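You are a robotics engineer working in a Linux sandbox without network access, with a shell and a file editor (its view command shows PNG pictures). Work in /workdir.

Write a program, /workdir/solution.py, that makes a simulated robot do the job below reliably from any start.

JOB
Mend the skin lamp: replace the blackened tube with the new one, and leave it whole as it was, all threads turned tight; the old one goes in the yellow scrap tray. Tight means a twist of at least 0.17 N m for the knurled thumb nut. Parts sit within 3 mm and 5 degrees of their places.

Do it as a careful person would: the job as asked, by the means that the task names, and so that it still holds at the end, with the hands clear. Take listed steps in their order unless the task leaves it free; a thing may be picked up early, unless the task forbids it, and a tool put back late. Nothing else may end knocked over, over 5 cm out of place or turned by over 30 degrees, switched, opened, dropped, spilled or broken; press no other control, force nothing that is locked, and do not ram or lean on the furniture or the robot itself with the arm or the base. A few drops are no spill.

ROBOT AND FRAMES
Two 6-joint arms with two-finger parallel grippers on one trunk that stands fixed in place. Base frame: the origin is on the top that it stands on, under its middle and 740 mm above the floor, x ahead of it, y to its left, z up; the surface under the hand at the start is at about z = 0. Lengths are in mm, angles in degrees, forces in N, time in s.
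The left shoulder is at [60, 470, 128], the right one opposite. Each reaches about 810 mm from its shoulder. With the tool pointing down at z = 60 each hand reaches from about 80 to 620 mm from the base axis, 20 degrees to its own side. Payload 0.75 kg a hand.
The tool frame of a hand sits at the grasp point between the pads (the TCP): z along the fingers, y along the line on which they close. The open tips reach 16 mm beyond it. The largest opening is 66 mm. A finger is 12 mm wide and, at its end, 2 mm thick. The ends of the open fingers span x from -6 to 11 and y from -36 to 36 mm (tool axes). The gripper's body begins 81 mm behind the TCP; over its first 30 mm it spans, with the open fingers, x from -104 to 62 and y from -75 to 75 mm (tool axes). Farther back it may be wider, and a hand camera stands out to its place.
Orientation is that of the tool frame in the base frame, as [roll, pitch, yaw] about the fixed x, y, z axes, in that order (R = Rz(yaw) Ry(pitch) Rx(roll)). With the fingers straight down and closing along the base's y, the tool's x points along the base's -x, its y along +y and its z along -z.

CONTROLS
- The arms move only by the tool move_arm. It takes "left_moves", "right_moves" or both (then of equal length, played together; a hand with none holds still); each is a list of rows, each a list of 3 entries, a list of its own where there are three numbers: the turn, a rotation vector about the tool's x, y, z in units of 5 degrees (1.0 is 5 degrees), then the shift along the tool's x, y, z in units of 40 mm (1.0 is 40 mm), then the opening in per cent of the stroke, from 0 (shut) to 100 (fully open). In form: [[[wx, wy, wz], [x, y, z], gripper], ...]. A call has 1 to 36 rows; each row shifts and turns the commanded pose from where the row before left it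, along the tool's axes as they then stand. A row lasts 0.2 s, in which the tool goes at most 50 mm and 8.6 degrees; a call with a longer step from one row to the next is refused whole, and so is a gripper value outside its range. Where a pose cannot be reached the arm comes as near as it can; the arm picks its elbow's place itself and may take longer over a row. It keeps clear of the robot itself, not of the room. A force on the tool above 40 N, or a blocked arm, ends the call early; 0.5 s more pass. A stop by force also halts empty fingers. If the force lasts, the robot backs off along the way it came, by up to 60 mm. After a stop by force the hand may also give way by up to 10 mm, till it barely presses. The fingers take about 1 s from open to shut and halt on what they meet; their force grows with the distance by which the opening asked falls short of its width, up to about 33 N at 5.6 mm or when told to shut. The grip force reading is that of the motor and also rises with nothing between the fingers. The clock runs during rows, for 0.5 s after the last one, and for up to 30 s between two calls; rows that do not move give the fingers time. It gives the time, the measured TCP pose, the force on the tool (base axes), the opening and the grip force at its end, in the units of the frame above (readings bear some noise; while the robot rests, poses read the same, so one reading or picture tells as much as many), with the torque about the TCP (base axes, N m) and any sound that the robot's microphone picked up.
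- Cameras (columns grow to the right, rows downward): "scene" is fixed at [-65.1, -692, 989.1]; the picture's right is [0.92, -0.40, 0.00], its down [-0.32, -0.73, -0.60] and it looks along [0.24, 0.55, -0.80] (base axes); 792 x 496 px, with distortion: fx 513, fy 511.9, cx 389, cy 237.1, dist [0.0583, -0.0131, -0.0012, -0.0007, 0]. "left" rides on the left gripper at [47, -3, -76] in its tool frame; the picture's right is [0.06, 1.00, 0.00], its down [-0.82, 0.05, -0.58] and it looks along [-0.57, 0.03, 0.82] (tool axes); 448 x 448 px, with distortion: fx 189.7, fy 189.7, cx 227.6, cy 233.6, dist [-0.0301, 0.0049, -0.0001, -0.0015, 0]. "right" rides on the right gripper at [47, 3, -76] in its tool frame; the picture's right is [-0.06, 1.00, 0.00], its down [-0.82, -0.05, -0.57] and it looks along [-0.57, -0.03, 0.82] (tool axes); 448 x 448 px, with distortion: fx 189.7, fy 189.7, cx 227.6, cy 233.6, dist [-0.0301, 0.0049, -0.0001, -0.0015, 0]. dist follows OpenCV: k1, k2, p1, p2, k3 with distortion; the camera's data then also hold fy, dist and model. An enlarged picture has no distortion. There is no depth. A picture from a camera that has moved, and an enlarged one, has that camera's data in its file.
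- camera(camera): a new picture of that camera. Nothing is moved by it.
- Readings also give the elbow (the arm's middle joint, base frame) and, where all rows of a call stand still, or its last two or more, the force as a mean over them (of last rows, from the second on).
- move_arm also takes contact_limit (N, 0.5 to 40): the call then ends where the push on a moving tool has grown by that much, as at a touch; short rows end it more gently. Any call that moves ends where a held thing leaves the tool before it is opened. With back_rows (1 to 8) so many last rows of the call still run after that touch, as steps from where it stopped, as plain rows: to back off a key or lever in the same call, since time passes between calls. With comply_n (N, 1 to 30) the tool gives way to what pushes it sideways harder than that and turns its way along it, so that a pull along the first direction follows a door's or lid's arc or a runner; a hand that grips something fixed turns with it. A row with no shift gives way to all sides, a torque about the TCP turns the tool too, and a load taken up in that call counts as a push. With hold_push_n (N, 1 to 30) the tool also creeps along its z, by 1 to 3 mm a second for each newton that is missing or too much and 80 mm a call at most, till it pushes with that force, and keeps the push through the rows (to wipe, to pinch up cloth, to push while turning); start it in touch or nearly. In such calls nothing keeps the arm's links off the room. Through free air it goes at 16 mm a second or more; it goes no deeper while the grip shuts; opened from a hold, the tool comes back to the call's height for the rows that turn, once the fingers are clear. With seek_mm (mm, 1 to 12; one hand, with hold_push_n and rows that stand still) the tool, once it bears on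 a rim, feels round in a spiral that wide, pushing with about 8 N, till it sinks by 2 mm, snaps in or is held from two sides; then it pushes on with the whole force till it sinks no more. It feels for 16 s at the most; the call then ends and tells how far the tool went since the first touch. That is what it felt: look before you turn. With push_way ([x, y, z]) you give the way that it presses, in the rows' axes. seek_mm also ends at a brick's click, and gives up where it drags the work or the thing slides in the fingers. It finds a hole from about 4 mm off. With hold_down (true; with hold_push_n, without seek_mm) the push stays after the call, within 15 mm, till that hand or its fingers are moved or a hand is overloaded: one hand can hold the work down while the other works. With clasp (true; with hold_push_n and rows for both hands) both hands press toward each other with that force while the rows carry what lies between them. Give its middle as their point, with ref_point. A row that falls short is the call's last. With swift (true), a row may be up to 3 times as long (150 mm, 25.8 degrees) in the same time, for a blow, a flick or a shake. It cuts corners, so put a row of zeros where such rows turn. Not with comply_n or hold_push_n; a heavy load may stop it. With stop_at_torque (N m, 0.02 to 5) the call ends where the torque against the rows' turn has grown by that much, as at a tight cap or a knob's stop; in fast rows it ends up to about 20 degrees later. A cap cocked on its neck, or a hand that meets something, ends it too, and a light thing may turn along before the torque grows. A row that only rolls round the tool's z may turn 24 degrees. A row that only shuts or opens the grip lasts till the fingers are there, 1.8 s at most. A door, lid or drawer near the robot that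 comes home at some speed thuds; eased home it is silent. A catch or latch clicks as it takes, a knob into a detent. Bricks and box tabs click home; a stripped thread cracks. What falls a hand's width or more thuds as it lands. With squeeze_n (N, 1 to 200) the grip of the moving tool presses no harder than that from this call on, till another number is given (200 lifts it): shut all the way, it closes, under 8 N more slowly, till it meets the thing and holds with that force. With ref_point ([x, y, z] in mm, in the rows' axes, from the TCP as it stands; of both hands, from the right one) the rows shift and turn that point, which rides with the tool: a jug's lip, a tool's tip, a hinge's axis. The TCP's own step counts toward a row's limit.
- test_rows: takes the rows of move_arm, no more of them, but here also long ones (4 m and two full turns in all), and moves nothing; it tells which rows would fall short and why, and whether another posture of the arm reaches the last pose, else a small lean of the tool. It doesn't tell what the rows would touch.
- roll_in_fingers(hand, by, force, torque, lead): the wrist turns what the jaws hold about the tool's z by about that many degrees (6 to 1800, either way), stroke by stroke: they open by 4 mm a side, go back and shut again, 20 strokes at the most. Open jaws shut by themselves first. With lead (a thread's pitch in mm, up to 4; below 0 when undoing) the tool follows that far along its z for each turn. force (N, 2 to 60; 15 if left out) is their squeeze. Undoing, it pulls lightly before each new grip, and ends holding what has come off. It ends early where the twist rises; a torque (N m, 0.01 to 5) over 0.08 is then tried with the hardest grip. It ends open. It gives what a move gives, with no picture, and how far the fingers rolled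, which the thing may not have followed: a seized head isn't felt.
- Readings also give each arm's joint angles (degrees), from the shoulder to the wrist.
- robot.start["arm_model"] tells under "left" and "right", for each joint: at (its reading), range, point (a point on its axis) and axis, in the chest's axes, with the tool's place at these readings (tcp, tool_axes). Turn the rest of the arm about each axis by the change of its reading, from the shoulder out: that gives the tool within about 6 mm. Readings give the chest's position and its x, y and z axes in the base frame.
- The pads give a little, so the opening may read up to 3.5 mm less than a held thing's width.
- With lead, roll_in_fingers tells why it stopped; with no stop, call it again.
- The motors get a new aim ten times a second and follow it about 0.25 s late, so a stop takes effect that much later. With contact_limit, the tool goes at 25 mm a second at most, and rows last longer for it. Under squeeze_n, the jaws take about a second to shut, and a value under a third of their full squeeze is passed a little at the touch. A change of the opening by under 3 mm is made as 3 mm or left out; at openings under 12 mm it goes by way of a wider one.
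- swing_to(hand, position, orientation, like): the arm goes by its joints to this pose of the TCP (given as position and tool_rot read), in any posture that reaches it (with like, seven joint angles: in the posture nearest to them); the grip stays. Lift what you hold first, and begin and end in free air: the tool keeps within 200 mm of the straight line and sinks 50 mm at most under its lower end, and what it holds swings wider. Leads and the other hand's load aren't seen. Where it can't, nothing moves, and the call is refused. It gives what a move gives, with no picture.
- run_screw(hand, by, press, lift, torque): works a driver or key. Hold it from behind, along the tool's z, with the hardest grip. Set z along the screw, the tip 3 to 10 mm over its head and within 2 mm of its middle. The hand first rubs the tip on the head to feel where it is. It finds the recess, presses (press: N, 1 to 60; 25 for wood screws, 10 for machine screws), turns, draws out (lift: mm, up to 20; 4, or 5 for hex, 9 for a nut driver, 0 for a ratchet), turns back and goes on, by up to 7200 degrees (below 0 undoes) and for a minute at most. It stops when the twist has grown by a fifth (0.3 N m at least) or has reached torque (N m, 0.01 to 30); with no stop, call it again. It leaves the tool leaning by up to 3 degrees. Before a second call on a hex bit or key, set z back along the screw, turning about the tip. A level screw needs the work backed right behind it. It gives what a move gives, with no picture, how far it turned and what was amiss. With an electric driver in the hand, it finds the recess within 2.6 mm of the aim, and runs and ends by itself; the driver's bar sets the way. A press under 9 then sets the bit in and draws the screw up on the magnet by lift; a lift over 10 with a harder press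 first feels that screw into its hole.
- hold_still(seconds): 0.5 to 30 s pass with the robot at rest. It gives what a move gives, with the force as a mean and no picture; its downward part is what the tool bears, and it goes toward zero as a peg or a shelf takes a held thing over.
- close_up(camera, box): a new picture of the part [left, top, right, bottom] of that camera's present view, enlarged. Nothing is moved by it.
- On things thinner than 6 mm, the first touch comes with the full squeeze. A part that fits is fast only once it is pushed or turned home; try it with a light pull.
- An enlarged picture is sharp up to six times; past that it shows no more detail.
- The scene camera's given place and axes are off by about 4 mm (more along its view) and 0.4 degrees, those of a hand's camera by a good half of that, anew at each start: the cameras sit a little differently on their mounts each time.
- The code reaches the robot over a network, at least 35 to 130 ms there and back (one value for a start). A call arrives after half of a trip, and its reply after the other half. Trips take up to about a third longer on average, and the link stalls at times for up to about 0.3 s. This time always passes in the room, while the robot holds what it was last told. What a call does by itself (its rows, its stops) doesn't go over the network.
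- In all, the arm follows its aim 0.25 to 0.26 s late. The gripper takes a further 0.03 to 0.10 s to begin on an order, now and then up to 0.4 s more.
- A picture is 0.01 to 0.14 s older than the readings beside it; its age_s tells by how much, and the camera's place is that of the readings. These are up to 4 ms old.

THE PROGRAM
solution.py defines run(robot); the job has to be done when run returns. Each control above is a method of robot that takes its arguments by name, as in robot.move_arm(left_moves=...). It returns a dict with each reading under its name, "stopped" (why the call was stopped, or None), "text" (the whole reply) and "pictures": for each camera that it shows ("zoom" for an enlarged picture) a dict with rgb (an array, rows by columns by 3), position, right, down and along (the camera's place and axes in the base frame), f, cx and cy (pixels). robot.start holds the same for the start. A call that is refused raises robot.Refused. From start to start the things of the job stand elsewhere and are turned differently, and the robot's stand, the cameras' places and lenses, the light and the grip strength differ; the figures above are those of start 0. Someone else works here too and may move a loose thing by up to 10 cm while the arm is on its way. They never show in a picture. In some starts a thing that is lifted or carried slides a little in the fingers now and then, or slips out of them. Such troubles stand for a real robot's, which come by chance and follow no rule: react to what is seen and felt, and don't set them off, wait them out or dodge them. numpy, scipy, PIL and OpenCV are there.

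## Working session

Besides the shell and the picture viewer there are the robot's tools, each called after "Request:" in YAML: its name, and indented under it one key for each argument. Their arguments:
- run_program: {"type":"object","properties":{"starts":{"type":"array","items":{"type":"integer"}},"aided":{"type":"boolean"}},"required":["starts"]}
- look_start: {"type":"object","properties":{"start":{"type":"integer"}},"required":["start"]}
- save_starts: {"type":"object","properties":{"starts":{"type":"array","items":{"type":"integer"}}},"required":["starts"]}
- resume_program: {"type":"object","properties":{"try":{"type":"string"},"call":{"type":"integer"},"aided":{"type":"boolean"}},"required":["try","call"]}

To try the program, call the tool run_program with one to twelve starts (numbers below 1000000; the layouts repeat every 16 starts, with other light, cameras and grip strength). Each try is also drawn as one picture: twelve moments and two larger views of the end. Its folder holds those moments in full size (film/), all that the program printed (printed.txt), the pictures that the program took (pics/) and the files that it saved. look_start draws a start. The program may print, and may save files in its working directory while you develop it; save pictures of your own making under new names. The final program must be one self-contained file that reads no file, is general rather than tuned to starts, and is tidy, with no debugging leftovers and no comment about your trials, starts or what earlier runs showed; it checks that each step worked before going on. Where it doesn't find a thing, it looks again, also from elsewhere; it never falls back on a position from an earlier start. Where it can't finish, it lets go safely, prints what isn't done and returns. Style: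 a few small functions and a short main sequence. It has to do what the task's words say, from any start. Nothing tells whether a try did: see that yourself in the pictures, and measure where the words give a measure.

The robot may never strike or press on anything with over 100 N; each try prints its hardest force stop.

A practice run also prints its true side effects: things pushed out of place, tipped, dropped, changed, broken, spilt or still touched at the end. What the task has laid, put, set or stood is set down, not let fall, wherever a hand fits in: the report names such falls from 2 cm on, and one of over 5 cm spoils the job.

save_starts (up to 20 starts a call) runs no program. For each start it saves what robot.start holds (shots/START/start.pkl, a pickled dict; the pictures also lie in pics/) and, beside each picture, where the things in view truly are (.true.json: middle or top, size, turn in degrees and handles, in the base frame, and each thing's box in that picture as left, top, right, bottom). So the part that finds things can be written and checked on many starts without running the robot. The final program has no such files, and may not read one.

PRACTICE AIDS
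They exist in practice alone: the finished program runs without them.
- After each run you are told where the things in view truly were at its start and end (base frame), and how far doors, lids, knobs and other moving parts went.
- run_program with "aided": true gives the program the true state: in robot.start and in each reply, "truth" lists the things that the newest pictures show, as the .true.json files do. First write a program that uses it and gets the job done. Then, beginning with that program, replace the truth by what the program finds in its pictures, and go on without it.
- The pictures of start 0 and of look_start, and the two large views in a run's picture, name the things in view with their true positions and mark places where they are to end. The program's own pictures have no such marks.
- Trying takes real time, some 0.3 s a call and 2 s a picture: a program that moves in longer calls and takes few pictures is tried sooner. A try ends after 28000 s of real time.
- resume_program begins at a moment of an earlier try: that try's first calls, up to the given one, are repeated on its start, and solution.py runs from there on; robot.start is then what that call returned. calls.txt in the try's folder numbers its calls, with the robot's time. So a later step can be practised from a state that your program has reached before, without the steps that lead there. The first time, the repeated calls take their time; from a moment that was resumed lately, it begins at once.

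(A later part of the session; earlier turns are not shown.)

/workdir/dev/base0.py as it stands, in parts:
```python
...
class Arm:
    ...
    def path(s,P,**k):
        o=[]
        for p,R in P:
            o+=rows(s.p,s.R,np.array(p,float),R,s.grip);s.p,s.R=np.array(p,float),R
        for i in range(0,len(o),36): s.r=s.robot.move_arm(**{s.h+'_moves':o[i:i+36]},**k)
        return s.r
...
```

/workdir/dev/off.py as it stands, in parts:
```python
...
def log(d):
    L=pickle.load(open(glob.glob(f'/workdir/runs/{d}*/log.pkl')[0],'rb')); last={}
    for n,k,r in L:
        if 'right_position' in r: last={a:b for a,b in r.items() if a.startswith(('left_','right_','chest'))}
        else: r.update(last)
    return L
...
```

```bash
cd /workdir && sed -n '/== put_on_cover/,$p' runs/021_start33/trace.txt | cut -c1-210 | awk 'length>0' | head -150
```

```text
== put_on_cover [] #253
== pick_cover [] #253
  #254 463.2 r roll<jaws<line_up [132.2, -141.3, 101.4] J -17.2 F [0.1, 2.2, 5.1] Mz 0.05 w 65.9   
  #255 470.1 r go<travel<line_up [283.8, -717.4, 130.0] J -140.8 F [-5.1, 7.5, -3.3] Mz -0.07 w 65.9   
  @256 cover 20 [288.3, -721.3, -22.4, 0.7, -0.2, 90.8] [(359, 0.77), (50, 0.11)] [([281.0, -733.0, 22.0], -89.0, 0)]
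  #257 472.5 r go<settle<line_up [290.1, -721.9, 72.1] J -142.8 F [0.9, 0.0, 4.3] Mz 0.08 w 65.9   
  #258 474.5 r go<settle<line_up [289.1, -719.5, 68.3] J -142.6 F [2.4, -0.7, 5.4] Mz 0.06 w 65.9   
  #259 476.4 r go<settle<line_up [287.5, -718.7, 69.5] J -142.6 F [1.1, -1.2, 5.3] Mz 0.05 w 65.9   
  #260 478.4 r go<settle<line_up [287.9, -719.5, 68.0] J -143.0 F [2.4, -1.2, 5.0] Mz 0.05 w 65.9   
  @261 cover 20 [287.5, -722.8, -22.4, 0.4, 0.1, 90.2] [(308, 0.78), (48, 0.14)] [([281.0, -733.0, 22.0], -89.0, 0)]
  lined cover [ 0.29  0.76 -0.55  0.21 -0.38  0.7 ] tilt [-3.45 -2.63  0.  ] sag 0.9 held [0.0, 0.0, 0.0, 0.0, 0.0, 0.0]
  #262 481.1 r go<lower<pick_cover [287.7, -720.4, 43.7] J -142.9 F [1.1, -1.5, 4.3] Mz 0.07 w 65.9 {'contact_limit': 6}  
  short 0.2 [ 0.09 -0.14  0.15  0.3  -0.2   0.3 ]
  #263 482.5 r roll<jaws<grip [287.6, -719.9, 43.0] J -142.8 F [0.2, 0.4, 7.8] Mz 0.11 w 47.4   
  #264 485.5 r go<rise<pick_cover [285.1, -717.2, 76.1] J -142.1 F [1.2, 0.1, -8.9] Mz -0.03 w 47.4   
  #265 492.4 r go<travel<line_up [136.6, -148.3, 120.2] J -16.0 F [-2.8, -9.9, -3.9] Mz 0.0 w 47.4   
  @266 cover 10 [138.0, -155.8, 54.9, -3.4, -1.1, 90.7] [(250, 0.82), (85, 0.3)] [([133.0, -144.0, 97.0], -89.0, 4)]
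  @266 lens 20 [131.3, -145.6, 1.0, -0.0, -0.0, 91.6] [(135, 0.99), (53, 0.46)] [([130.0, -203.0, 28.0], -88.0, 0)]
  #267 494.6 r go<settle<line_up [130.5, -138.5, 92.4] J -17.3 F [-0.7, 0.0, 3.5] Mz -0.01 w 47.4   
  #268 496.6 r go<settle<line_up [130.7, -142.0, 85.6] J -17.8 F [-1.1, -3.0, -0.3] Mz -0.03 w 47.4   
  #269 498.5 r go<settle<line_up [131.7, -142.2, 86.7] J -17.9 F [0.1, 3.0, 3.0] Mz 0.09 w 47.4   
  #270 500.5 r go<settle<line_up [131.4, -141.8, 87.2] J -17.8 F [0.4, 1.4, 3.0] Mz 0.04 w 47.4   
  @271 cover 10 [131.8, -145.5, 21.6, -0.1, -0.3, 91.7] [(227, 0.74), (100, 0.32)] [([127.0, -136.0, 64.0], -88.0, 0)]
  @271 lens 20 [132.5, -146.4, 0.9, -0.0, -0.0, 91.2] [(130, 0.96), (97, 0.71)] [([130.0, -205.0, 28.0], -88.0, 0)]
  #272 502.7 r go<settle<line_up [131.8, -142.5, 85.8] J -17.7 F [-0.2, 2.6, 2.4] Mz 0.02 w 47.4   
  #273 504.6 r go<settle<line_up [133.1, -142.3, 87.2] J -17.8 F [-0.6, 1.3, 3.4] Mz 0.03 w 47.4   
  #274 506.6 r go<settle<line_up [132.5, -143.2, 86.1] J -18.0 F [0.2, 1.6, 2.9] Mz 0.04 w 47.4   
  #275 508.5 r go<settle<line_up [132.1, -142.8, 86.2] J -17.9 F [0.0, 1.0, 3.9] Mz 0.05 w 47.4   
  @276 cover 10 [132.3, -146.3, 20.6, 0.2, -0.1, 91.3] [(231, 0.76), (94, 0.3)] [([127.0, -137.0, 63.0], -88.0, 0)]
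  @276 lens 20 [132.3, -147.3, 0.7, -0.0, -0.0, 91.3] [(115, 0.85), (93, 0.68)] [([130.0, -206.0, 28.0], -88.0, 0)]
  #277 510.7 r go<settle<line_up [131.9, -143.3, 87.0] J -17.7 F [-1.1, 1.4, 3.4] Mz 0.05 w 47.4   
  #278 512.6 r go<settle<line_up [132.2, -143.7, 86.2] J -17.7 F [0.6, 1.4, 3.4] Mz 0.03 w 47.4   
  @279 cover 10 [132.4, -147.4, 20.6, -0.1, -0.1, 91.1] [(232, 0.76), (99, 0.32)] [([128.0, -139.0, 63.0], -88.0, 0)]
  @279 lens 20 [131.9, -148.0, 1.5, -0.0, -0.0, 91.4] [(116, 0.85), (81, 0.6)] [([130.0, -207.0, 28.0], -88.0, 0)]
  #280 514.8 r go<settle<line_up [132.5, -144.6, 85.9] J -18.2 F [-0.4, 1.9, 2.7] Mz -0.01 w 47.4   
  #281 516.8 r go<settle<line_up [131.8, -144.4, 87.5] J -18.0 F [0.2, 1.1, 3.4] Mz 0.03 w 47.4   
  @282 cover 10 [131.9, -147.8, 21.9, 0.2, 0.0, 91.4] [(228, 0.75), (63, 0.2)] [([127.0, -139.0, 64.0], -88.0, 0)]
  @282 lens 20 [131.6, -148.9, 0.8, -0.0, -0.0, 91.5] [(123, 0.9), (92, 0.68)] [([130.0, -208.0, 28.0], -88.0, 0)]
  #283 518.9 r go<settle<line_up [131.7, -145.1, 86.4] J -18.3 F [-0.4, 1.2, 3.5] Mz 0.01 w 47.4   
  @284 cover 10 [131.6, -148.9, 20.8, -0.1, 0.2, 91.6] [(227, 0.74), (87, 0.28)] [([127.0, -140.0, 63.0], -88.0, 0)]
  @284 lens 20 [131.8, -149.1, 1.3, -0.0, -0.0, 91.6] [(116, 0.85), (91, 0.67)] [([130.0, -208.0, 28.0], -88.0, 0)]
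  lined lens [ 0.08  0.28 -0.51 -0.12  0.23 -0.03] tilt [-3.45 -2.63  0.  ] sag 0.9 held [4.8, 0.2, 64.6, 1.0, -0.2, -179.7]
  #285 521.9 r go<lower<put_on_cover [132.3, -144.7, 66.5] J -18.8 F [-1.8, -1.3, -1.2] Mz 0.03 w 47.4 {'contact_limit': 6} row 11 the force on the tool changed  
  short -0.4 [ 0.68  0.68 -0.41  0.07  0.24 -0.01]
  #286 523.0 r roll<jaws<release [132.8, -146.1, 66.6] J -18.7 F [0.2, 0.8, -1.8] Mz -0.07 w 65.9   
  #287 525.4 r go<rise<release [131.8, -149.0, 99.6] J -18.1 F [0.2, 1.2, -7.2] Mz -0.05 w 65.9   
  @288 cover 20 [130.9, -148.6, 1.3, -0.1, 0.2, 92.0] [(304, 0.75), (42, 0.1)] [([127.0, -140.0, 43.0], -88.0, 0)]
== put_on_nut [87] #288
  #289 526.3 r roll<jaws<line_up [131.8, -149.1, 99.7] J -18.1 F [0.8, 0.3, -7.1] Mz -0.03 w 65.9   
  #290 529.4 r go<travel<line_up [283.1, -98.4, 108.9] J -33.9 F [-7.5, -10.1, -2.6] Mz -0.03 w 65.9   
  @291 nut 20 [283.3, -98.6, -1.0, 0.2, 0.2, 89.9] [(54, 0.68), (21, 0.26)] [([280.0, -92.0, 8.0], -163.0, 0), ([283.0, -171.0, 8.0], -169.0, 0)]
  #292 531.7 r go<settle<line_up [283.7, -93.9, 49.1] J -34.3 F [0.8, 2.2, 5.3] Mz 0.04 w 65.9   
  #293 533.6 r go<settle<line_up [283.6, -99.1, 43.5] J -34.3 F [0.8, 1.4, 4.1] Mz 0.02 w 65.9   
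  @294 nut 20 [284.6, -98.3, -1.0, 0.1, 0.3, 89.9] [(45, 0.56), (15, 0.19)] [([280.0, -92.0, 8.0], -163.0, 0), ([283.0, -171.0, 8.0], -169.0, 0)]
  #295 536.0 r go<settle<line_up [284.6, -98.6, 43.4] J -34.5 F [1.5, 3.3, 4.2] Mz 0.06 w 65.9   
  @296 nut 20 [284.4, -98.3, -0.8, 0.1, 0.3, 89.9] [(45, 0.56), (14, 0.17)] [([280.0, -92.0, 8.0], -163.0, 0), ([283.0, -171.0, 8.0], -169.0, 0)]
  lined nut [ 0.08 -0.26 -0.68 -0.06  0.22 -0.15] tilt [-3.45 -2.63  0.  ] sag 0.9 held [0.0, 0.0, 0.0, 0.0, 0.0, 0.0]
  #297 537.2 r roll<jaws<put_on_nut [284.2, -98.5, 42.9] J -34.9 F [1.6, 3.5, 3.3] Mz 0.06 w 33.9   
  #298 540.5 r go<lower<put_on_nut [285.1, -99.2, 18.1] J -34.9 F [0.2, -0.7, -1.7] Mz -0.03 w 33.9 {'contact_limit': 6} row 14 the force on the tool changed  
  #299 542.0 r go<lower<put_on_nut [285.0, -100.1, 18.1] J -34.6 F [2.0, 2.5, 2.9] Mz -0.01 w 33.9 {'contact_limit': 6} row 4 the force on the tool changed  
  short 2.0 [ 0.48 -1.76  2.02 -0.25  0.02 -0.37]
  #300 542.9 r roll<jaws<grip [284.3, -101.1, 18.3] J -34.7 F [0.6, 0.1, 0.6] Mz 0.02 w 22.7   
  #301 549.6 r go<travel<line_up [127.5, -62.8, 90.3] J 147.5 F [-0.9, -1.2, -4.2] Mz 0.02 w 22.7   
  @302 nut 10 [128.2, -64.6, 73.7, 1.4, -0.0, -69.2] [(64, 0.98), (21, 0.3)] [([121.0, -54.0, 80.0], 38.0, 1), ([283.0, -171.0, 8.0], -169.0, 0)]
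  @302 lamp 20 [133.4, -150.5, 1.5, -0.1, -0.1, 92.2] [(165, 0.71), (47, 0.17)] [([130.0, -208.0, 28.0], -88.0, 0)]
  #303 551.8 r go<settle<line_up [128.2, -56.8, 88.9] J 147.3 F [0.2, 1.4, 4.3] Mz 0.0 w 22.7   
  #304 553.8 r go<settle<line_up [129.8, -61.6, 81.0] J 146.8 F [0.0, 1.7, 4.7] Mz 0.05 w 22.7   
  #305 555.7 r go<settle<line_up [129.2, -62.3, 79.8] J 146.4 F [1.2, 2.1, 4.6] Mz 0.08 w 22.7   
  #306 557.7 r go<settle<line_up [129.3, -61.8, 79.3] J 147.1 F [-0.4, 2.4, 4.5] Mz 0.05 w 22.7   
  @307 nut 10 [130.0, -63.5, 60.9, 0.3, 0.4, -69.2] [(65, 1.0), (19, 0.28)] [([123.0, -52.0, 70.0], 38.0, 1), ([283.0, -171.0, 8.0], -169.0, 0)]
  @307 lamp 20 [133.4, -150.5, -0.1, -0.1, 0.1, 92.1] [(169, 0.73), (45, 0.18)] [([130.0, -208.0, 28.0], -88.0, 0)]
  lined lamp [-0.55 -0.11 -0.84 -0.03 -0.55  0.14] tilt [-3.4  -2.87  0.  ] sag 2.0 held [-2.0, -0.1, 16.1, -0.9, 0.2, 179.7]
  #308 559.8 r go<lower<put_on_nut [130.1, -62.0, 68.9] J 146.9 F [-1.9, -2.3, -1.7] Mz -0.01 w 22.7 {'contact_limit': 6} row 7 the force on the tool changed  
  short -0.2 [ 0.25 -0.31 -0.24 -0.15 -0.16 -0.25]
  #309 560.7 r roll<jaws<release [129.3, -62.5, 69.0] J 146.5 F [-0.7, -0.5, -0.7] Mz -0.04 w 33.9   
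  #310 563.1 r go<rise<release [128.4, -65.5, 99.2] J 146.7 F [-0.3, 0.8, -6.9] Mz -0.02 w 33.9   
== tighten_nut [87] #310
== straddle_nut [87] #310
  #311 564.2 r roll<jaws<line_up [128.6, -65.5, 99.6] J 146.8 F [0.8, 4.3, -5.2] Mz 0.01 w 65.9   
  #312 566.2 r go<settle<line_up [131.8, -60.1, 104.2] J 147.4 F [0.6, 3.8, 3.8] Mz 0.07 w 65.9   
  #313 568.1 r go<settle<line_up [130.8, -62.9, 94.0] J 147.1 F [-0.3, 0.4, 4.2] Mz 0.04 w 65.9   
  @314 lamp 20 [133.6, -149.8, 0.2, 0.2, -0.0, 92.3] [(307, 0.73), (63, 0.18)] [([130.0, -207.0, 28.0], -88.0, 0)]
  lined lamp [ 0.74  0.28  1.51 -0.03  0.11 -0.22] tilt [-3.41 -2.68  0.  ] sag 2.5 held [0.0, 0.0, 0.0, 0.0, 0.0, 0.0]
  #315 569.5 r roll<jaws<straddle_nut [130.5, -62.8, 93.1] J 147.0 F [-0.2, 1.3, 4.9] Mz -0.02 w 33.9   
  #316 572.0 r go<lower<straddle_nut [130.9, -62.9, 68.7] J 146.8 F [0.2, 1.1, 3.8] Mz 0.04 w 33.9 {'contact_limit': 6}  
  short 0.2 [ 0.84  0.28  0.21  0.23 -0.01 -0.21]
  #317 572.8 r roll<jaws<stroke [130.9, -62.9, 68.7] J 146.8 F [0.4, 1.0, 4.6] Mz 0.08 w 33.9   
  #318 575.8 r roll<stroke<tighten_nut [130.9, -63.7, 67.1] J -134.5 F [0.6, 2.2, 3.2] Mz -0.03 w 33.9   
  #319 576.8 r roll<jaws<grip [130.8, -63.4, 67.1] J -134.7 F [1.3, 3.4, 2.6] Mz -0.04 w 23.0   
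  #320 579.7 r roll<stroke<tighten_nut [130.4, -63.5, 66.0] J 134.6 F [-0.4, -4.4, 6.8] Mz 0.01 w 23.0 {'hold_push_n': 5}  
  #321 580.4 r go<rise<ease [130.4, -63.5, 66.0] J 134.8 F [-1.2, -5.8, 2.5] Mz -0.01 w 23.0   
  #322 581.8 r roll<jaws<stroke [130.7, -63.9, 65.1] J 135.1 F [0.9, 3.1, 2.5] Mz 0.0 w 33.9   
  #323 584.7 r roll<stroke<tighten_nut [130.2, -64.9, 65.0] J -135.0 F [-0.6, -5.2, -0.1] Mz 0.02 w 33.9   
  #324 585.7 r roll<jaws<grip [129.8, -65.2, 65.1] J -135.0 F [-0.7, -5.5, -0.1] Mz -0.04 w 23.7   
  #325 590.0 r roll<stroke<tighten_nut [130.3, -65.4, 64.5] J 134.0 F [-1.0, -1.4, -0.4] Mz 0.02 w 23.7 {'stop_at_torque': 0.15}  
  #326 591.0 r roll<jaws<stroke [129.6, -66.1, 64.7] J 134.8 F [-2.2, -9.0, -0.8] Mz 0.04 w 33.6   
  #327 594.0 r roll<stroke<tighten_nut [130.6, -67.0, 64.4] J -134.5 F [-1.1, -4.8, -2.3] Mz 0.0 w 33.6   
  #328 595.0 r roll<jaws<grip [130.1, -66.6, 64.9] J -134.6 F [-0.9, -6.4, 0.1] Mz -0.05 w 23.0   
  #329 598.9 r roll<stroke<tighten_nut [130.1, -67.0, 64.8] J 134.5 F [-1.5, -5.2, 0.1] Mz -0.01 w 23.0 {'stop_at_torque': 0.15}  
  #330 599.9 r roll<jaws<stroke [129.8, -67.1, 65.0] J 134.7 F [-1.1, -4.3, -2.2] Mz 0.03 w 33.9   
  #331 602.8 r roll<stroke<tighten_nut [129.9, -66.8, 65.7] J -134.2 F [-0.7, -6.5, -3.6] Mz 0.01 w 33.9   
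  #332 603.8 r roll<jaws<grip [129.5, -66.8, 66.0] J -134.3 F [-0.4, -5.6, -0.9] Mz -0.01 w 23.7   
  #333 607.8 r roll<stroke<tighten_nut [129.6, -66.8, 66.0] J 134.8 F [-0.6, -3.3, 0.2] Mz 0.06 w 23.7 {'stop_at_torque': 0.15}  
  #334 608.8 r roll<jaws<stroke [129.9, -66.8, 66.0] J 135.5 F [0.8, 1.2, -0.5] Mz 0.01 w 33.9   
  #335 611.7 r roll<stroke<tighten_nut [129.9, -67.7, 66.4] J -134.6 F [0.5, 3.5, -3.8] Mz 0.04 w 33.9   
  #336 612.9 r roll<jaws<grip [129.8, -67.3, 66.4] J -135.3 F [0.0, 1.5, -0.7] Mz 0.01 w 23.0   
  #337 616.8 r roll<stroke<tighten_nut [130.5, -67.5, 66.5] J 134.5 F [-0.2, 2.9, -0.2] Mz -0.02 w 23.0 {'stop_at_torque': 0.15}  
  #338 617.7 r roll<jaws<stroke [130.4, -67.2, 66.5] J 134.8 F [1.0, 3.4, -2.5] Mz 0.07 w 33.9   
  #339 620.7 r roll<stroke<tighten_nut [130.2, -67.6, 67.8] J -134.6 F [-0.8, -1.1, -4.2] Mz 0.04 w 33.9   
  #340 621.6 r roll<jaws<grip [130.3, -67.6, 67.8] J -134.7 F [1.6, 2.2, 0.2] Mz 0.04 w 23.7   
  #341 625.6 r roll<stroke<tighten_nut [130.9, -67.4, 67.6] J 134.7 F [0.2, -0.7, -1.0] Mz -0.01 w 23.7 {'stop_at_torque': 0.15}  
  #342 626.5 r roll<jaws<stroke [130.9, -67.4, 67.6] J 134.9 F [0.3, 2.1, -3.6] Mz 0.05 w 33.9   
  #343 629.6 r roll<stroke<tighten_nut [130.7, -67.0, 68.9] J -134.3 F [1.2, 3.9, -3.7] Mz -0.01 w 33.9   
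  #344 630.5 r roll<jaws<grip [130.8, -66.9, 68.9] J -134.7 F [1.4, 4.4, 0.2] Mz 0.0 w 23.0   
  #345 634.5 r roll<stroke<tighten_nut [130.7, -67.0, 68.8] J 134.7 F [1.0, 3.6, -2.5] Mz -0.01 w 23.0 {'stop_at_torque': 0.15}  
  #346 635.4 r roll<jaws<stroke [130.9, -67.7, 68.9] J 135.3 F [0.4, 3.0, -3.9] Mz 0.03 w 33.9   
  #347 638.4 r roll<stroke<tighten_nut [131.0, -66.9, 68.9] J -134.9 F [0.2, 2.9, -3.6] Mz 0.03 w 33.9   
  #348 639.3 r roll<jaws<grip [130.9, -66.8, 68.9] J -135.0 F [1.1, 0.3, 0.7] Mz -0.01 w 24.0   
  #349 643.3 r roll<stroke<tighten_nut [131.1, -66.6, 68.8] J 133.6 F [0.5, 5.4, 0.0] Mz 0.16 w 23.7 {'stop_at_torque': 0.15}  
  #350 644.2 r roll<jaws<stroke [131.2, -66.7, 68.8] J 134.8 F [0.8, 1.1, -5.6] Mz -0.02 w 33.6   
  #351 647.1 r roll<stroke<tighten_nut [130.7, -66.8, 68.9] J -134.6 F [0.1, 1.3, -4.8] Mz -0.02 w 33.6   
  #352 648.1 r roll<jaws<grip [130.8, -66.8, 68.9] J -134.7 F [1.6, 5.6, -0.6] Mz 0.02 w 23.7   
  #353 649.0 r roll<stroke<tighten_nut [130.7, -66.8, 68.9] J -129.9 F [1.0, 2.4, 0.8] Mz -0.07 w 23.7 {'stop_at_torque': 0.15} row 2 the torque grew by the amount  
  #354 649.8 r roll<tighten_nut<run [130.6, -66.8, 68.9] J -128.6 F [0.6, 2.8, 1.9] Mz 0.09 w 23.7   
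  #355 650.5 r roll<tighten_nut<run [130.6, -66.8, 68.9] J -126.2 F [0.4, -1.3, 0.0] Mz 0.2 w 23.7   
  #356 651.3 r roll<tighten_nut<run [130.9, -66.7, 68.8] J -123.3 F [2.2, 4.9, 1.9] Mz 0.11 w 23.7   
  #357 652.0 r roll<tighten_nut<run [130.8, -66.7, 68.9] J -120.2 F [0.3, -0.8, -0.5] Mz 0.16 w 23.4   
  #358 652.8 r roll<tighten_nut<run [131.2, -66.6, 68.8] J -116.5 F [2.0, 4.4, 3.2] Mz 0.02 w 23.0   
  #359 653.5 r roll<tighten_nut<run [130.8, -66.6, 68.9] J -114.3 F [0.7, -1.9, -0.2] Mz 0.2 w 23.0   
  #360 654.3 r roll<tighten_nut<run [130.9, -66.6, 68.9] J -111.4 F [1.9, 5.9, 1.3] Mz 0.25 w 23.0   
  #361 655.0 r roll<tighten_nut<run [131.0, -66.5, 68.8] J -109.0 F [1.9, 1.9, -0.3] Mz 0.21 w 23.0   
  #362 656.0 r roll<jaws<release [130.9, -67.0, 68.9] J -107.2 F [-1.4, -4.4, -1.6] Mz 0.04 w 33.9   
  #363 658.3 r go<rise<release [130.3, -69.5, 98.7] J -106.5 F [0.2, 1.4, -7.0] Mz 0.0 w 33.9   
== put_on_nut [-87] #363
  #364 659.5 r roll<jaws<line_up [130.4, -69.4, 99.5] J -106.5 F [0.4, 2.5, -6.1] Mz 0.01 w 65.9   
  #365 664.0 r go<travel<line_up [285.3, -173.1, 105.5] J -42.0 F [7.7, 10.0, -1.6] Mz 0.07 w 65.9   
  @366 nut 20 [284.5, -175.6, -2.9, 0.3, -0.2, 90.0] [(55, 0.69), (21, 0.26)] [([125.0, -57.0, 53.0], 42.0, 0), ([283.0, -171.0, 8.0], -169.0, 0)]
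  #367 666.4 r go<settle<line_up [284.9, -174.2, 52.3] J -40.2 F [0.4, 1.5, 4.8] Mz 0.05 w 65.9   
  #368 668.3 r go<settle<line_up [284.6, -175.9, 43.6] J -41.5 F [1.3, 2.0, 4.8] Mz 0.04 w 65.9   
  @369 nut 20 [285.9, -175.6, -3.4, 0.3, -0.2, 90.0] [(43, 0.54), (17, 0.21)] [([125.0, -57.0, 53.0], 42.0, 0), ([283.0, -171.0, 8.0], -169.0, 0)]
  #370 670.4 r go<settle<line_up [286.0, -175.3, 42.6] J -41.5 F [1.1, 2.2, 4.4] Mz 0.03 w 65.9   
  @371 nut 20 [285.7, -176.0, -3.5, 0.3, -0.2, 90.0] [(43, 0.54), (14, 0.17)] [([125.0, -57.0, 53.0], 42.0, 0), ([283.0, -171.0, 8.0], -169.0, 0)]
  #372 672.6 r go<settle<line_up [286.4, -176.3, 43.0] J -41.7 F [0.1, 1.8, 4.4] Mz 0.01 w 65.9   
  #373 674.5 r go<settle<line_up [284.7, -176.0, 42.7] J -40.8 F [-0.3, 1.4, 4.6] Mz 0.08 w 65.9   
  #374 676.5 r go<settle<line_up [286.5, -176.1, 43.5] J -41.9 F [0.6, 1.6, 4.1] Mz 0.01 w 65.9   
  #375 678.4 r go<settle<line_up [285.7, -175.5, 43.0] J -41.1 F [1.1, 1.3, 4.5] Mz 0.07 w 65.9   
  @376 nut 20 [285.8, -175.8, -4.3, 0.3, -0.2, 90.0] [(41, 0.51), (14, 0.17)] [([125.0, -57.0, 53.0], 42.0, 0), ([283.0, -171.0, 8.0], -169.0, 0)]
  lined nut [-0.07  0.41  0.77 -0.11 -0.23 -0.03] tilt [-3.41 -2.68  0.  ] sag 2.5 held [0.0, 0.0, 0.0, 0.0, 0.0, 0.0]
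  #377 679.8 r roll<jaws<put_on_nut [285.4, -175.4, 42.4] J -41.4 F [2.0, 2.8, 4.0] Mz 0.05 w 33.9   
  #378 682.9 r go<lower<put_on_nut [284.8, -177.1, 17.7] J -41.6 F [-3.4, -2.9, -0.9] Mz -0.06 w 33.9 {'contact_limit': 6} row 13 the force on the tool changed  
```

```bash
cd /workdir && ls runs/021_start33 runs/021_start33/film | head -40; cat runs/021_start33/printed.txt | tail -5; ls runs/021_start33/*.txt; cat dev/off.py dev/o2.py
```

```text
runs/021_start33:
calls.txt
film
film.png
log.pkl
pics
printed.txt
solution.py
trace.txt
views.pkl

runs/021_start33/film:
00_0s.png
01_29s.png
02_68s.png
03_100s.png
04_146s.png
05_186s.png
06_263s.png
07_334s.png
08_462s.png
09_580s.png
10_753s.png
11_811s.png
calls 446 real 756
runs/021_start33/calls.txt
runs/021_start33/printed.txt
runs/021_start33/trace.txt
import numpy as np, cv2, json, pickle, glob
from scipy.spatial.transform import Rotation as Rot
np.set_printoptions(precision=2,suppress=True,linewidth=180)
def loadpic(n):
    d=json.load(open(n.replace('.png','.json'))); d={k:(np.array(v) if isinstance(v,list) else v) for k,v in d.items()}; d['rgb']=cv2.imread(n)[:,:,::-1].copy(); return d
def proj(p,X):
    R=np.array([p['right'],p['down'],p['along']]); c=(np.asarray(X,float)-p['position'])@R.T
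    x=c[...,0]/c[...,2]; y=c[...,1]/c[...,2]
    if 'dist' in p:
        k1,k2,p1,p2,k3=p['dist']; r=x*x+y*y; s=1+k1*r+k2*r*r+k3*r**3
        x,y=x*s+2*p1*x*y+p2*(r+2*x*x), y*s+p1*(r+2*y*y)+2*p2*x*y
    return np.stack([x*p['f']+p['cx'],y*p.get('fy',p['f'])+p['cy']],-1)
def ortho(p,x0,x1,y0,y1,z,s=4,grid=10):
    # columns: y ; rows: x
    ys=np.arange(y0,y1,1/s); xs=np.arange(x0,x1,1/s)
    Y,X=np.meshgrid(ys,xs); uv=proj(p,np.stack([X,Y,np.full_like(X,z)],-1)).astype(np.float32)
    im=cv2.remap(p['rgb'][:,:,::-1].copy(),uv[...,0],uv[...,1],cv2.INTER_LINEAR)
    return im
def log(d):
    L=pickle.load(open(glob.glob(f'/workdir/runs/{d}*/log.pkl')[0],'rb')); last={}
    for n,k,r in L:
        if 'right_position' in r: last={a:b for a,b in r.items() if a.startswith(('left_','right_','chest'))}
        else: r.update(last)
    return L
def sheet(ims,n,name,w=None):
    if w: ims=[cv2.resize(i,(w,int(i.shape[0]*w/i.shape[1])),interpolation=cv2.INTER_AREA) for i in ims]
    H=max(i.shape[0] for i in ims);W=max(i.shape[1] for i in ims)
    o=np.zeros((H*((len(ims)+n-1)//n),W*n,3),np.uint8)
    for k,i in enumerate(ims): o[k//n*H:k//n*H+i.shape[0],k%n*W:k%n*W+i.shape[1]]=i
    cv2.imwrite('/workdir/v/'+name+'.png',o)
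import sys,time; sys.path.insert(0,'/workdir/dev'); sys.path.insert(0,'/workdir/src')
from off import *
from a_vision import *
STARTS=[16, 17, 18, 21, 22, 23, 24, 25, 27, 28, 30, 31]
def rd(r,s='right'): return frame(Rot.from_euler('xyz',r[s+'_tool_rot'],degrees=True).as_matrix(),r[s+'_position'])
def pic(r): return list(r['pictures'].values())[0]
def calib(r,s='right'):
    v=View(pic(r)); v.pose=inv(rd(r,s))@v.pose
    f=fit(v,lambda e:finger_edges(r[s+'_width']),np.eye(4),(2,2,2,.15,.15,.15)); return inv(f.pose)@v.pose,f
def hview(r,eye,s='right',err=np.zeros(6)):
    v=View(pic(r)); v.pose=eye; w=r[s+'_width']
    for sd in (1,-1):
        v.hide((np.r_[corners((-3,-1.5,17),(9.5,3,17)),corners((-34,7,-70),(27,38,-70))]+w/2*Y)*[1,sd,1])
    v.pose=nudge(rd(r,s),err)@eye; return v
def tr(L,name,i=None):
    o=[o for n,k,r in L[:None if i is None else i+1] for o in r.get('truth',[]) if name in o['name'] and 'centre' in o][-1]
    return frame(rot(0,0,o['yaw']),o['centre'])
def draw(v,T,model,s=2):
    im=cv2.resize((255*(v.rgb[:,:,::-1]/255.)**.75).astype(np.uint8),None,fx=s,fy=s,interpolation=cv2.INTER_CUBIC)
    cv2.drawContours(im,cv2.findContours(cv2.resize(v.blind,None,fx=s,fy=s),cv2.RETR_LIST,1)[0],-1,(255,200,0))
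    for e in model(apply(inv(T),v.pose[:3,3])):
        if not len(e.points): continue
        at,n,ok,sh=match_edges(v,T,e,2); p=v.pixels(apply(T,e.points)); ok=ok&(norm(at-p,axis=1)<.8)
        for u,o in zip(p[sh],ok[sh]): cv2.circle(im,tuple(np.clip((u+.5)*s,-999,9999).astype(int)),1,(0,255,0) if o else (0,0,255),-1)
    return im
def g180(A,B):
    d=gap(A,B)
    return d if abs(d[5])<90 else gap(A@frame(rot(0,0,180)),B)
```

```bash
cd /workdir && for s in 33 34 35; do echo "--- $s"; sed -n '/== tighten_nut/,$p' runs/021_start$s/trace.txt | grep -E "stop_at_torque|roll<tighten_nut<run|^== tighten" | sed -E "s/roll<[a-z_<]+//; s/\{'stop_at_torque': 0.15\}/T/; s/the torque grew by the amount//" | cut -c1-130; done; python - <<'E'
import sys; sys.path.insert(0,'dev')
from off import *
for s in (33,34,35):
    L=log(f'021_start{s}')
    print(s,[ (r['right_grasp_force']) for n,k,r in L if 'stop_at_torque' in k][:4])
E
```

```text
--- 33
== tighten_nut [87] #310
  #325 590.0 r  [130.3, -65.4, 64.5] J 134.0 F [-1.0, -1.4, -0.4] Mz 0.02 w 23.7 T  
  #329 598.9 r  [130.1, -67.0, 64.8] J 134.5 F [-1.5, -5.2, 0.1] Mz -0.01 w 23.0 T  
  #333 607.8 r  [129.6, -66.8, 66.0] J 134.8 F [-0.6, -3.3, 0.2] Mz 0.06 w 23.7 T  
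  #337 616.8 r  [130.5, -67.5, 66.5] J 134.5 F [-0.2, 2.9, -0.2] Mz -0.02 w 23.0 T  
  #341 625.6 r  [130.9, -67.4, 67.6] J 134.7 F [0.2, -0.7, -1.0] Mz -0.01 w 23.7 T  
  #345 634.5 r  [130.7, -67.0, 68.8] J 134.7 F [1.0, 3.6, -2.5] Mz -0.01 w 23.0 T  
  #349 643.3 r  [131.1, -66.6, 68.8] J 133.6 F [0.5, 5.4, 0.0] Mz 0.16 w 23.7 T  
  #353 649.0 r  [130.7, -66.8, 68.9] J -129.9 F [1.0, 2.4, 0.8] Mz -0.07 w 23.7 T row 2   
  #354 649.8 r  [130.6, -66.8, 68.9] J -128.6 F [0.6, 2.8, 1.9] Mz 0.09 w 23.7   
  #355 650.5 r  [130.6, -66.8, 68.9] J -126.2 F [0.4, -1.3, 0.0] Mz 0.2 w 23.7   
  #356 651.3 r  [130.9, -66.7, 68.8] J -123.3 F [2.2, 4.9, 1.9] Mz 0.11 w 23.7   
  #357 652.0 r  [130.8, -66.7, 68.9] J -120.2 F [0.3, -0.8, -0.5] Mz 0.16 w 23.4   
  #358 652.8 r  [131.2, -66.6, 68.8] J -116.5 F [2.0, 4.4, 3.2] Mz 0.02 w 23.0   
  #359 653.5 r  [130.8, -66.6, 68.9] J -114.3 F [0.7, -1.9, -0.2] Mz 0.2 w 23.0   
  #360 654.3 r  [130.9, -66.6, 68.9] J -111.4 F [1.9, 5.9, 1.3] Mz 0.25 w 23.0   
  #361 655.0 r  [131.0, -66.5, 68.8] J -109.0 F [1.9, 1.9, -0.3] Mz 0.21 w 23.0   
== tighten_nut [-87] #391
  #406 729.4 r  [132.4, -241.9, 66.4] J 134.6 F [0.1, -1.4, 0.4] Mz 0.02 w 24.0 T  
  #410 739.1 r  [132.1, -242.1, 66.5] J 134.3 F [0.7, 2.3, 0.6] Mz 0.04 w 22.7 T  
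  #414 747.9 r  [132.3, -242.4, 66.8] J 134.0 F [0.0, 0.4, -2.3] Mz 0.07 w 24.0 T  
  #418 757.3 r  [132.2, -242.4, 67.9] J 134.4 F [-1.2, -1.0, -3.3] Mz 0.08 w 22.7 T  
  #422 766.5 r  [131.9, -242.5, 68.0] J 134.9 F [0.7, 0.5, -1.8] Mz 0.05 w 24.0 T  
  #426 775.6 r  [131.8, -242.5, 68.2] J 134.5 F [0.1, -1.1, 0.4] Mz 0.07 w 23.0 T  
  #430 787.2 r  [131.4, -241.2, 68.2] J 133.4 F [0.2, -0.1, 0.6] Mz 0.23 w 24.0 T  
  #434 793.0 r  [134.4, -240.9, 68.1] J -123.3 F [1.6, 0.3, 0.4] Mz -0.13 w 22.4 T row 3   
  #435 793.8 r  [134.5, -240.9, 68.1] J -122.9 F [3.1, 4.2, 0.8] Mz 0.11 w 22.4   
  #436 794.5 r  [135.3, -241.6, 68.0] J -118.6 F [1.9, -2.1, 2.3] Mz -0.12 w 21.8   
  #437 795.3 r  [135.8, -241.9, 68.0] J -116.2 F [0.8, -2.7, 0.0] Mz 0.06 w 21.1   
  #438 796.0 r  [136.0, -241.9, 68.1] J -113.3 F [3.5, 2.5, 1.2] Mz -0.01 w 20.8   
  #439 796.8 r  [136.3, -242.0, 68.1] J -110.6 F [3.8, -0.1, 2.5] Mz 0.01 w 20.5   
  #440 797.5 r  [136.3, -242.1, 68.1] J -108.1 F [1.5, -4.8, 0.3] Mz 0.24 w 20.2   
  #441 798.2 r  [136.6, -242.2, 68.2] J -104.7 F [4.6, -0.5, 2.6] Mz 0.09 w 19.5   
  #442 799.0 r  [136.9, -242.5, 68.2] J -102.6 F [3.5, -4.5, 0.2] Mz 0.17 w 19.5   
--- 34
== tighten_nut [87] #294
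  #313 598.2 r  [132.0, -43.5, 63.8] J 134.4 F [-0.1, -1.5, -0.1] Mz 0.07 w 23.7 T  
  #317 607.2 r  [131.4, -44.4, 63.6] J 134.4 F [-0.6, -1.6, 0.4] Mz 0.08 w 22.9 T  
  #321 616.4 r  [131.2, -44.8, 64.5] J 134.6 F [-0.1, -1.4, 0.6] Mz -0.03 w 23.9 T  
  #325 625.4 r  [131.4, -44.9, 65.8] J 134.6 F [0.9, -2.9, 0.1] Mz -0.02 w 22.9 T  
  #329 634.8 r  [131.3, -45.4, 66.7] J 134.7 F [-1.4, -5.9, -3.2] Mz -0.04 w 23.9 T  
  #333 644.2 r  [131.3, -44.1, 68.2] J 134.6 F [1.7, 0.5, -1.8] Mz -0.01 w 22.9 T  
  #337 653.6 r  [131.6, -44.0, 68.1] J 133.9 F [0.5, 1.2, -0.7] Mz 0.13 w 23.9 T  
  #341 659.9 r  [132.4, -44.5, 68.3] J -124.6 F [-0.4, -1.0, 0.0] Mz -0.4 w 23.1 T row 3   
  #342 660.7 r  [132.4, -44.5, 68.3] J -124.9 F [-0.3, -2.0, -0.2] Mz 0.01 w 23.1   
  #343 661.5 r  [132.4, -44.5, 68.3] J -123.0 F [0.4, 2.9, 0.3] Mz 0.22 w 22.9   
  #344 662.3 r  [132.3, -44.4, 68.3] J -120.6 F [1.4, 3.5, 0.6] Mz 0.31 w 22.9   
  #345 663.1 r  [132.2, -44.4, 68.3] J -118.3 F [1.9, 0.6, -1.3] Mz 0.43 w 22.9   
== tighten_nut [-87] #365
  #380 726.7 r  [130.5, -220.7, 65.2] J 133.9 F [1.1, 2.0, -0.6] Mz 0.12 w 22.9 T  
  #384 737.4 r  [130.4, -221.3, 66.5] J 134.7 F [0.3, 3.5, 1.0] Mz 0.1 w 23.9 T  
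  #388 748.4 r  [130.2, -221.1, 67.6] J 135.1 F [-1.2, -1.4, -3.6] Mz 0.12 w 22.9 T  
  #392 759.8 r  [130.1, -220.4, 68.4] J 134.5 F [1.4, 2.5, -1.2] Mz 0.1 w 23.9 T  
  #396 771.5 r  [130.0, -220.0, 68.2] J 135.7 F [-0.5, 5.3, 0.2] Mz 0.02 w 22.9 T  
  #400 781.7 r  [130.5, -219.8, 67.8] J 134.2 F [-1.3, 1.2, 0.8] Mz 0.09 w 23.9 T  
  #404 792.9 r  [130.2, -220.0, 67.3] J 134.8 F [-0.7, -0.2, 0.2] Mz 0.09 w 22.9 T  
  #408 799.3 r  [131.4, -220.2, 67.3] J -101.8 F [-1.3, -0.3, 0.5] Mz -0.2 w 22.9 T row 3   
  #409 800.1 r  [131.4, -220.2, 67.3] J -101.7 F [-0.5, -3.8, -0.6] Mz 0.18 w 22.9   
  #410 800.9 r  [131.4, -220.2, 67.3] J -99.7 F [-1.0, -2.0, -0.5] Mz 0.29 w 22.9   
  #411 801.8 r  [131.6, -220.3, 67.2] J -96.7 F [0.4, -3.8, 0.4] Mz 0.33 w 22.9   
  #412 802.6 r  [131.8, -220.4, 67.2] J -93.9 F [0.8, 1.6, -0.3] Mz 0.41 w 22.9   
--- 35
== tighten_nut [87] #341
  #359 663.6 r  [130.1, -48.6, 61.0] J 134.6 F [-0.5, 1.2, 0.9] Mz 0.09 w 23.7 T  
  #363 674.2 r  [128.9, -50.2, 61.3] J 134.4 F [-0.9, -6.7, -0.6] Mz 0.06 w 23.0 T  
  #367 683.6 r  [129.0, -49.0, 62.6] J 135.0 F [0.4, 1.4, 0.1] Mz 0.08 w 23.7 T  
  #371 692.6 r  [128.4, -49.9, 62.9] J 134.8 F [0.4, 3.7, 0.0] Mz 0.05 w 23.0 T  
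  #375 705.0 r  [128.8, -50.1, 63.8] J 134.5 F [0.4, 3.8, -1.1] Mz 0.09 w 23.8 T  
  #379 714.2 r  [129.1, -50.7, 65.8] J 134.7 F [0.3, 3.5, -2.2] Mz 0.04 w 23.0 T  
  #383 724.1 r  [128.5, -49.1, 67.9] J 134.3 F [2.7, 10.2, -0.5] Mz 0.17 w 23.8 T  
  #387 730.4 r  [131.1, -48.4, 68.6] J -125.0 F [0.8, 7.2, 1.4] Mz -0.28 w 23.0 T row 3   
  #388 731.1 r  [131.1, -48.3, 68.6] J -125.1 F [0.4, -2.6, 0.2] Mz 0.17 w 22.8   
  #389 731.9 r  [130.7, -48.5, 68.6] J -122.8 F [1.1, -1.2, 1.6] Mz 0.28 w 23.0   
  #390 732.6 r  [130.5, -48.6, 68.2] J -120.4 F [1.2, -1.7, 0.4] Mz 0.37 w 23.0   
  #391 733.4 r  [130.5, -49.0, 68.2] J -117.5 F [0.0, -7.1, 0.0] Mz 0.39 w 23.0   
  #392 734.1 r  [131.0, -49.1, 68.2] J -114.7 F [-0.5, -6.3, 0.0] Mz 0.44 w 23.2   
== tighten_nut [-87] #419
  #434 807.8 r  [130.2, -227.5, 63.7] J 135.1 F [1.8, 1.7, -1.3] Mz -0.04 w 23.8 T  
  #438 817.9 r  [129.9, -227.7, 64.8] J 134.0 F [0.9, 0.2, -0.2] Mz 0.03 w 22.8 T  
  #442 828.0 r  [129.9, -227.5, 66.2] J 134.9 F [0.7, -0.2, -0.9] Mz 0.08 w 23.9 T  
  #446 838.8 r  [129.0, -226.8, 66.5] J 134.7 F [0.8, 1.1, -2.7] Mz -0.02 w 22.8 T  
  #450 847.7 r  [128.9, -225.7, 66.3] J 134.0 F [-1.0, -1.9, 0.4] Mz 0.11 w 23.9 T  
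  #454 857.0 r  [128.9, -226.7, 66.1] J 134.9 F [0.8, 1.7, 0.2] Mz -0.02 w 22.8 T  
  #458 867.6 r  [129.0, -226.6, 65.6] J 134.1 F [-0.6, 0.4, -2.6] Mz 0.08 w 23.9 T  
  #462 873.7 r  [129.0, -226.9, 65.4] J -108.4 F [-0.6, -1.5, -0.5] Mz -0.21 w 23.0 T row 3   
  #463 874.4 r  [129.0, -226.9, 65.4] J -108.4 F [0.3, 0.2, -0.2] Mz 0.22 w 23.0   
  #464 875.2 r  [129.0, -226.9, 65.4] J -106.9 F [1.6, 1.8, 0.1] Mz 0.38 w 23.0   
  #465 875.9 r  [129.3, -226.9, 65.4] J -104.5 F [1.7, 1.4, -0.5] Mz 0.47 w 23.1   
33 [33.0, 33.1, 33.4, 32.7]
34 [33.5, 32.6, 33.3, 32.9]
35 [33.0, 33.0, 33.2, 33.1]
```

```bash
cd /workdir && python - <<'E'
import sys; sys.path.insert(0,'dev')
from off import *
L=log('021_start33')
for o in L[0][2]['truth']: print(o)
print(L[353][2]['text'])
for s in (33,34,35):
    L=log(f'021_start{s}'); last=None
    for i,(n,k,r) in enumerate(L):
        if 'truth' in r and (i==0 or i>300):
            t=[(o['name'][:12],o['centre'],o['yaw']) for o in r['truth'] if ('nut' in o['name'] or 'body' in o['name']) and 'centre' in o]
            if t!=last and (i==0 or 'pictures' in r and r['pictures']): print(s,i,n,t) if i==0 or i>len(L)-8 else None
            last=t
    print(list(L[-1][2].keys()))
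E
```

```text
{'name': 'lamp front cover', 'centre': [134.0, -130.0, 43.0], 'size': [200.0, 152.0, 44.0], 'yaw': -90.0, 'tilt': 0, 'foot_top_z': [22.0, 65.0]}
{'name': 'white tube', 'centre': [84.0, -130.0, 30.0], 'size': [148.0, 16.0, 16.0], 'yaw': -90.0, 'tilt': 0, 'foot_top_z': [22.0, 38.0]}
{'name': 'new tube', 'centre': [304.0, -340.0, 8.0], 'size': [148.0, 16.0, 16.0], 'yaw': -91.0, 'tilt': 0, 'foot_top_z': [0.0, 16.0]}
{'name': 'knurled thumb nut', 'centre': [134.0, -43.0, 53.0], 'size': [25.0, 24.0, 16.0], 'yaw': -90.0, 'tilt': 0, 'foot_top_z': [45.0, 61.0]}
{'name': 'knurled thumb nut', 'centre': [134.0, -217.0, 53.0], 'size': [25.0, 24.0, 16.0], 'yaw': -90.0, 'tilt': 0, 'foot_top_z': [45.0, 61.0]}
{'name': 'blackened tube', 'centre': [184.0, -130.0, 30.0], 'size': [148.0, 16.0, 16.0], 'yaw': -90.0, 'tilt': 0, 'foot_top_z': [22.0, 38.0]}
{'name': 'yellow scrap tray', 'top': [254.0, 160.0, 4.0], 'size': [182.0, 82.0], 'yaw': -90.0}
{'name': 'lens tissue box', 'centre': [559.0, 420.0, 25.0], 'size': [120.0, 65.0, 50.0], 'yaw': -79.0, 'tilt': 0, 'foot_top_z': [0.0, 50.0]}
{'name': 'tube packing rest', 'centre': [254.0, -470.0, 10.0], 'size': [140.0, 50.0, 20.0], 'yaw': -90.0, 'tilt': 0, 'foot_top_z': [0.0, 20.0]}
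{'name': 'leaflet', 'centre': [442.0, -153.0, 133.0], 'size': [420.0, 193.0, 265.0], 'yaw': -86.0, 'tilt': 0, 'foot_top_z': [0.0, 265.0]}
{'name': 'yellow scrap tray', 'centre': [254.0, 160.0, 14.0], 'size': [190.0, 90.0, 28.0], 'yaw': -90.0, 'tilt': 0, 'foot_top_z': [0.0, 28.0]}
{'name': 'skin lamp body', 'centre': [134.0, -198.0, 28.0], 'size': [335.0, 152.0, 56.0], 'yaw': -90.0, 'tilt': 0, 'foot_top_z': [0.0, 56.0]}
{'name': 'drying beads tub', 'centre': [559.0, 800.0, 45.0], 'size': [72.0, 70.0, 90.0], 'yaw': -102.0, 'tilt': 0, 'foot_top_z': [0.0, 90.0]}
clock: 649.0
left_position: [298.3, 469.8, 317.6]
left_tool_rot: [-179.9, 1.2, 179.6]
left_contact_force: [0.2, -0.3, 0.5]
left_moment: [0.03, 0.04, 0.02]
left_width: 24.3
left_grasp_force: 0.1
left_joint angles: [0.0, -21.1, 0.0, 94.0, 0.1, 105.9, -0.4]
left_elbow: [8.2, 470.2, 429.0]
right_position: [130.7, -66.8, 68.9]
right_tool_rot: [178.6, 5.3, 26.9]
right_contact_force: [1.0, 2.4, 0.8]
right_moment: [0.15, -0.07, -0.07]
right_width: 23.7
right_grasp_force: 33.4
right_joint angles: [78.4, 18.5, 0.0, 96.2, 3.5, 69.6, -129.9]
right_elbow: [89.9, -321.1, 394.1]
right joints allow a turn about the tool's z of: [300.0, -40.0]
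chest position: [0.1, -0.0, 128.0]
chest axes: [[1.0, 0.0, 0.0], [0.0, 1.0, 0.0], [0.0, 0.0, 1.0]]
stopped in row 2 (right hand): the torque grew by the amount asked; the commanded pose is now the measured one
33 0 start [('knurled thum', [134.0, -43.0, 53.0], -90.0), ('knurled thum', [134.0, -217.0, 53.0], -90.0), ('skin lamp bo', [134.0, -198.0, 28.0], -90.0)]
['stopped', 'text', 'clock', 'left_position', 'left_tool_rot', 'left_contact_force', 'left_mean force', 'left_moment', 'left_width', 'left_grasp_force', 'left_joint angles', 'left_elbow', 'right_position', 'right_tool_rot', 'right_contact_force', 'right_mean force', 'right_moment', 'right_width', 'right_grasp_force', 'right_joint angles', 'right_elbow', "right joints allow a turn about the tool's z of", 'chest position', 'chest axes', 'truth', 'pictures']
34 0 start [('knurled thum', [134.0, -43.0, 53.0], -90.0), ('knurled thum', [134.0, -217.0, 53.0], -90.0), ('skin lamp bo', [134.0, -198.0, 28.0], -90.0)]
['stopped', 'text', 'clock', 'left_position', 'left_tool_rot', 'left_contact_force', 'left_mean force', 'left_moment', 'left_width', 'left_grasp_force', 'left_joint angles', 'left_elbow', 'right_position', 'right_tool_rot', 'right_contact_force', 'right_mean force', 'right_moment', 'right_width', 'right_grasp_force', 'right_joint angles', 'right_elbow', "right joints allow a turn about the tool's z of", 'chest position', 'chest axes', 'truth', 'pictures']
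35 0 start [('knurled thum', [134.0, -43.0, 53.0], -90.0), ('knurled thum', [134.0, -217.0, 53.0], -90.0)]
['stopped', 'text', 'clock', 'left_position', 'left_tool_rot', 'left_contact_force', 'left_mean force', 'left_moment', 'left_width', 'left_grasp_force', 'left_joint angles', 'left_elbow', 'right_position', 'right_tool_rot', 'right_contact_force', 'right_mean force', 'right_moment', 'right_width', 'right_grasp_force', 'right_joint angles', 'right_elbow', "right joints allow a turn about the tool's z of", 'chest position', 'chest axes', 'truth', 'pictures']
```

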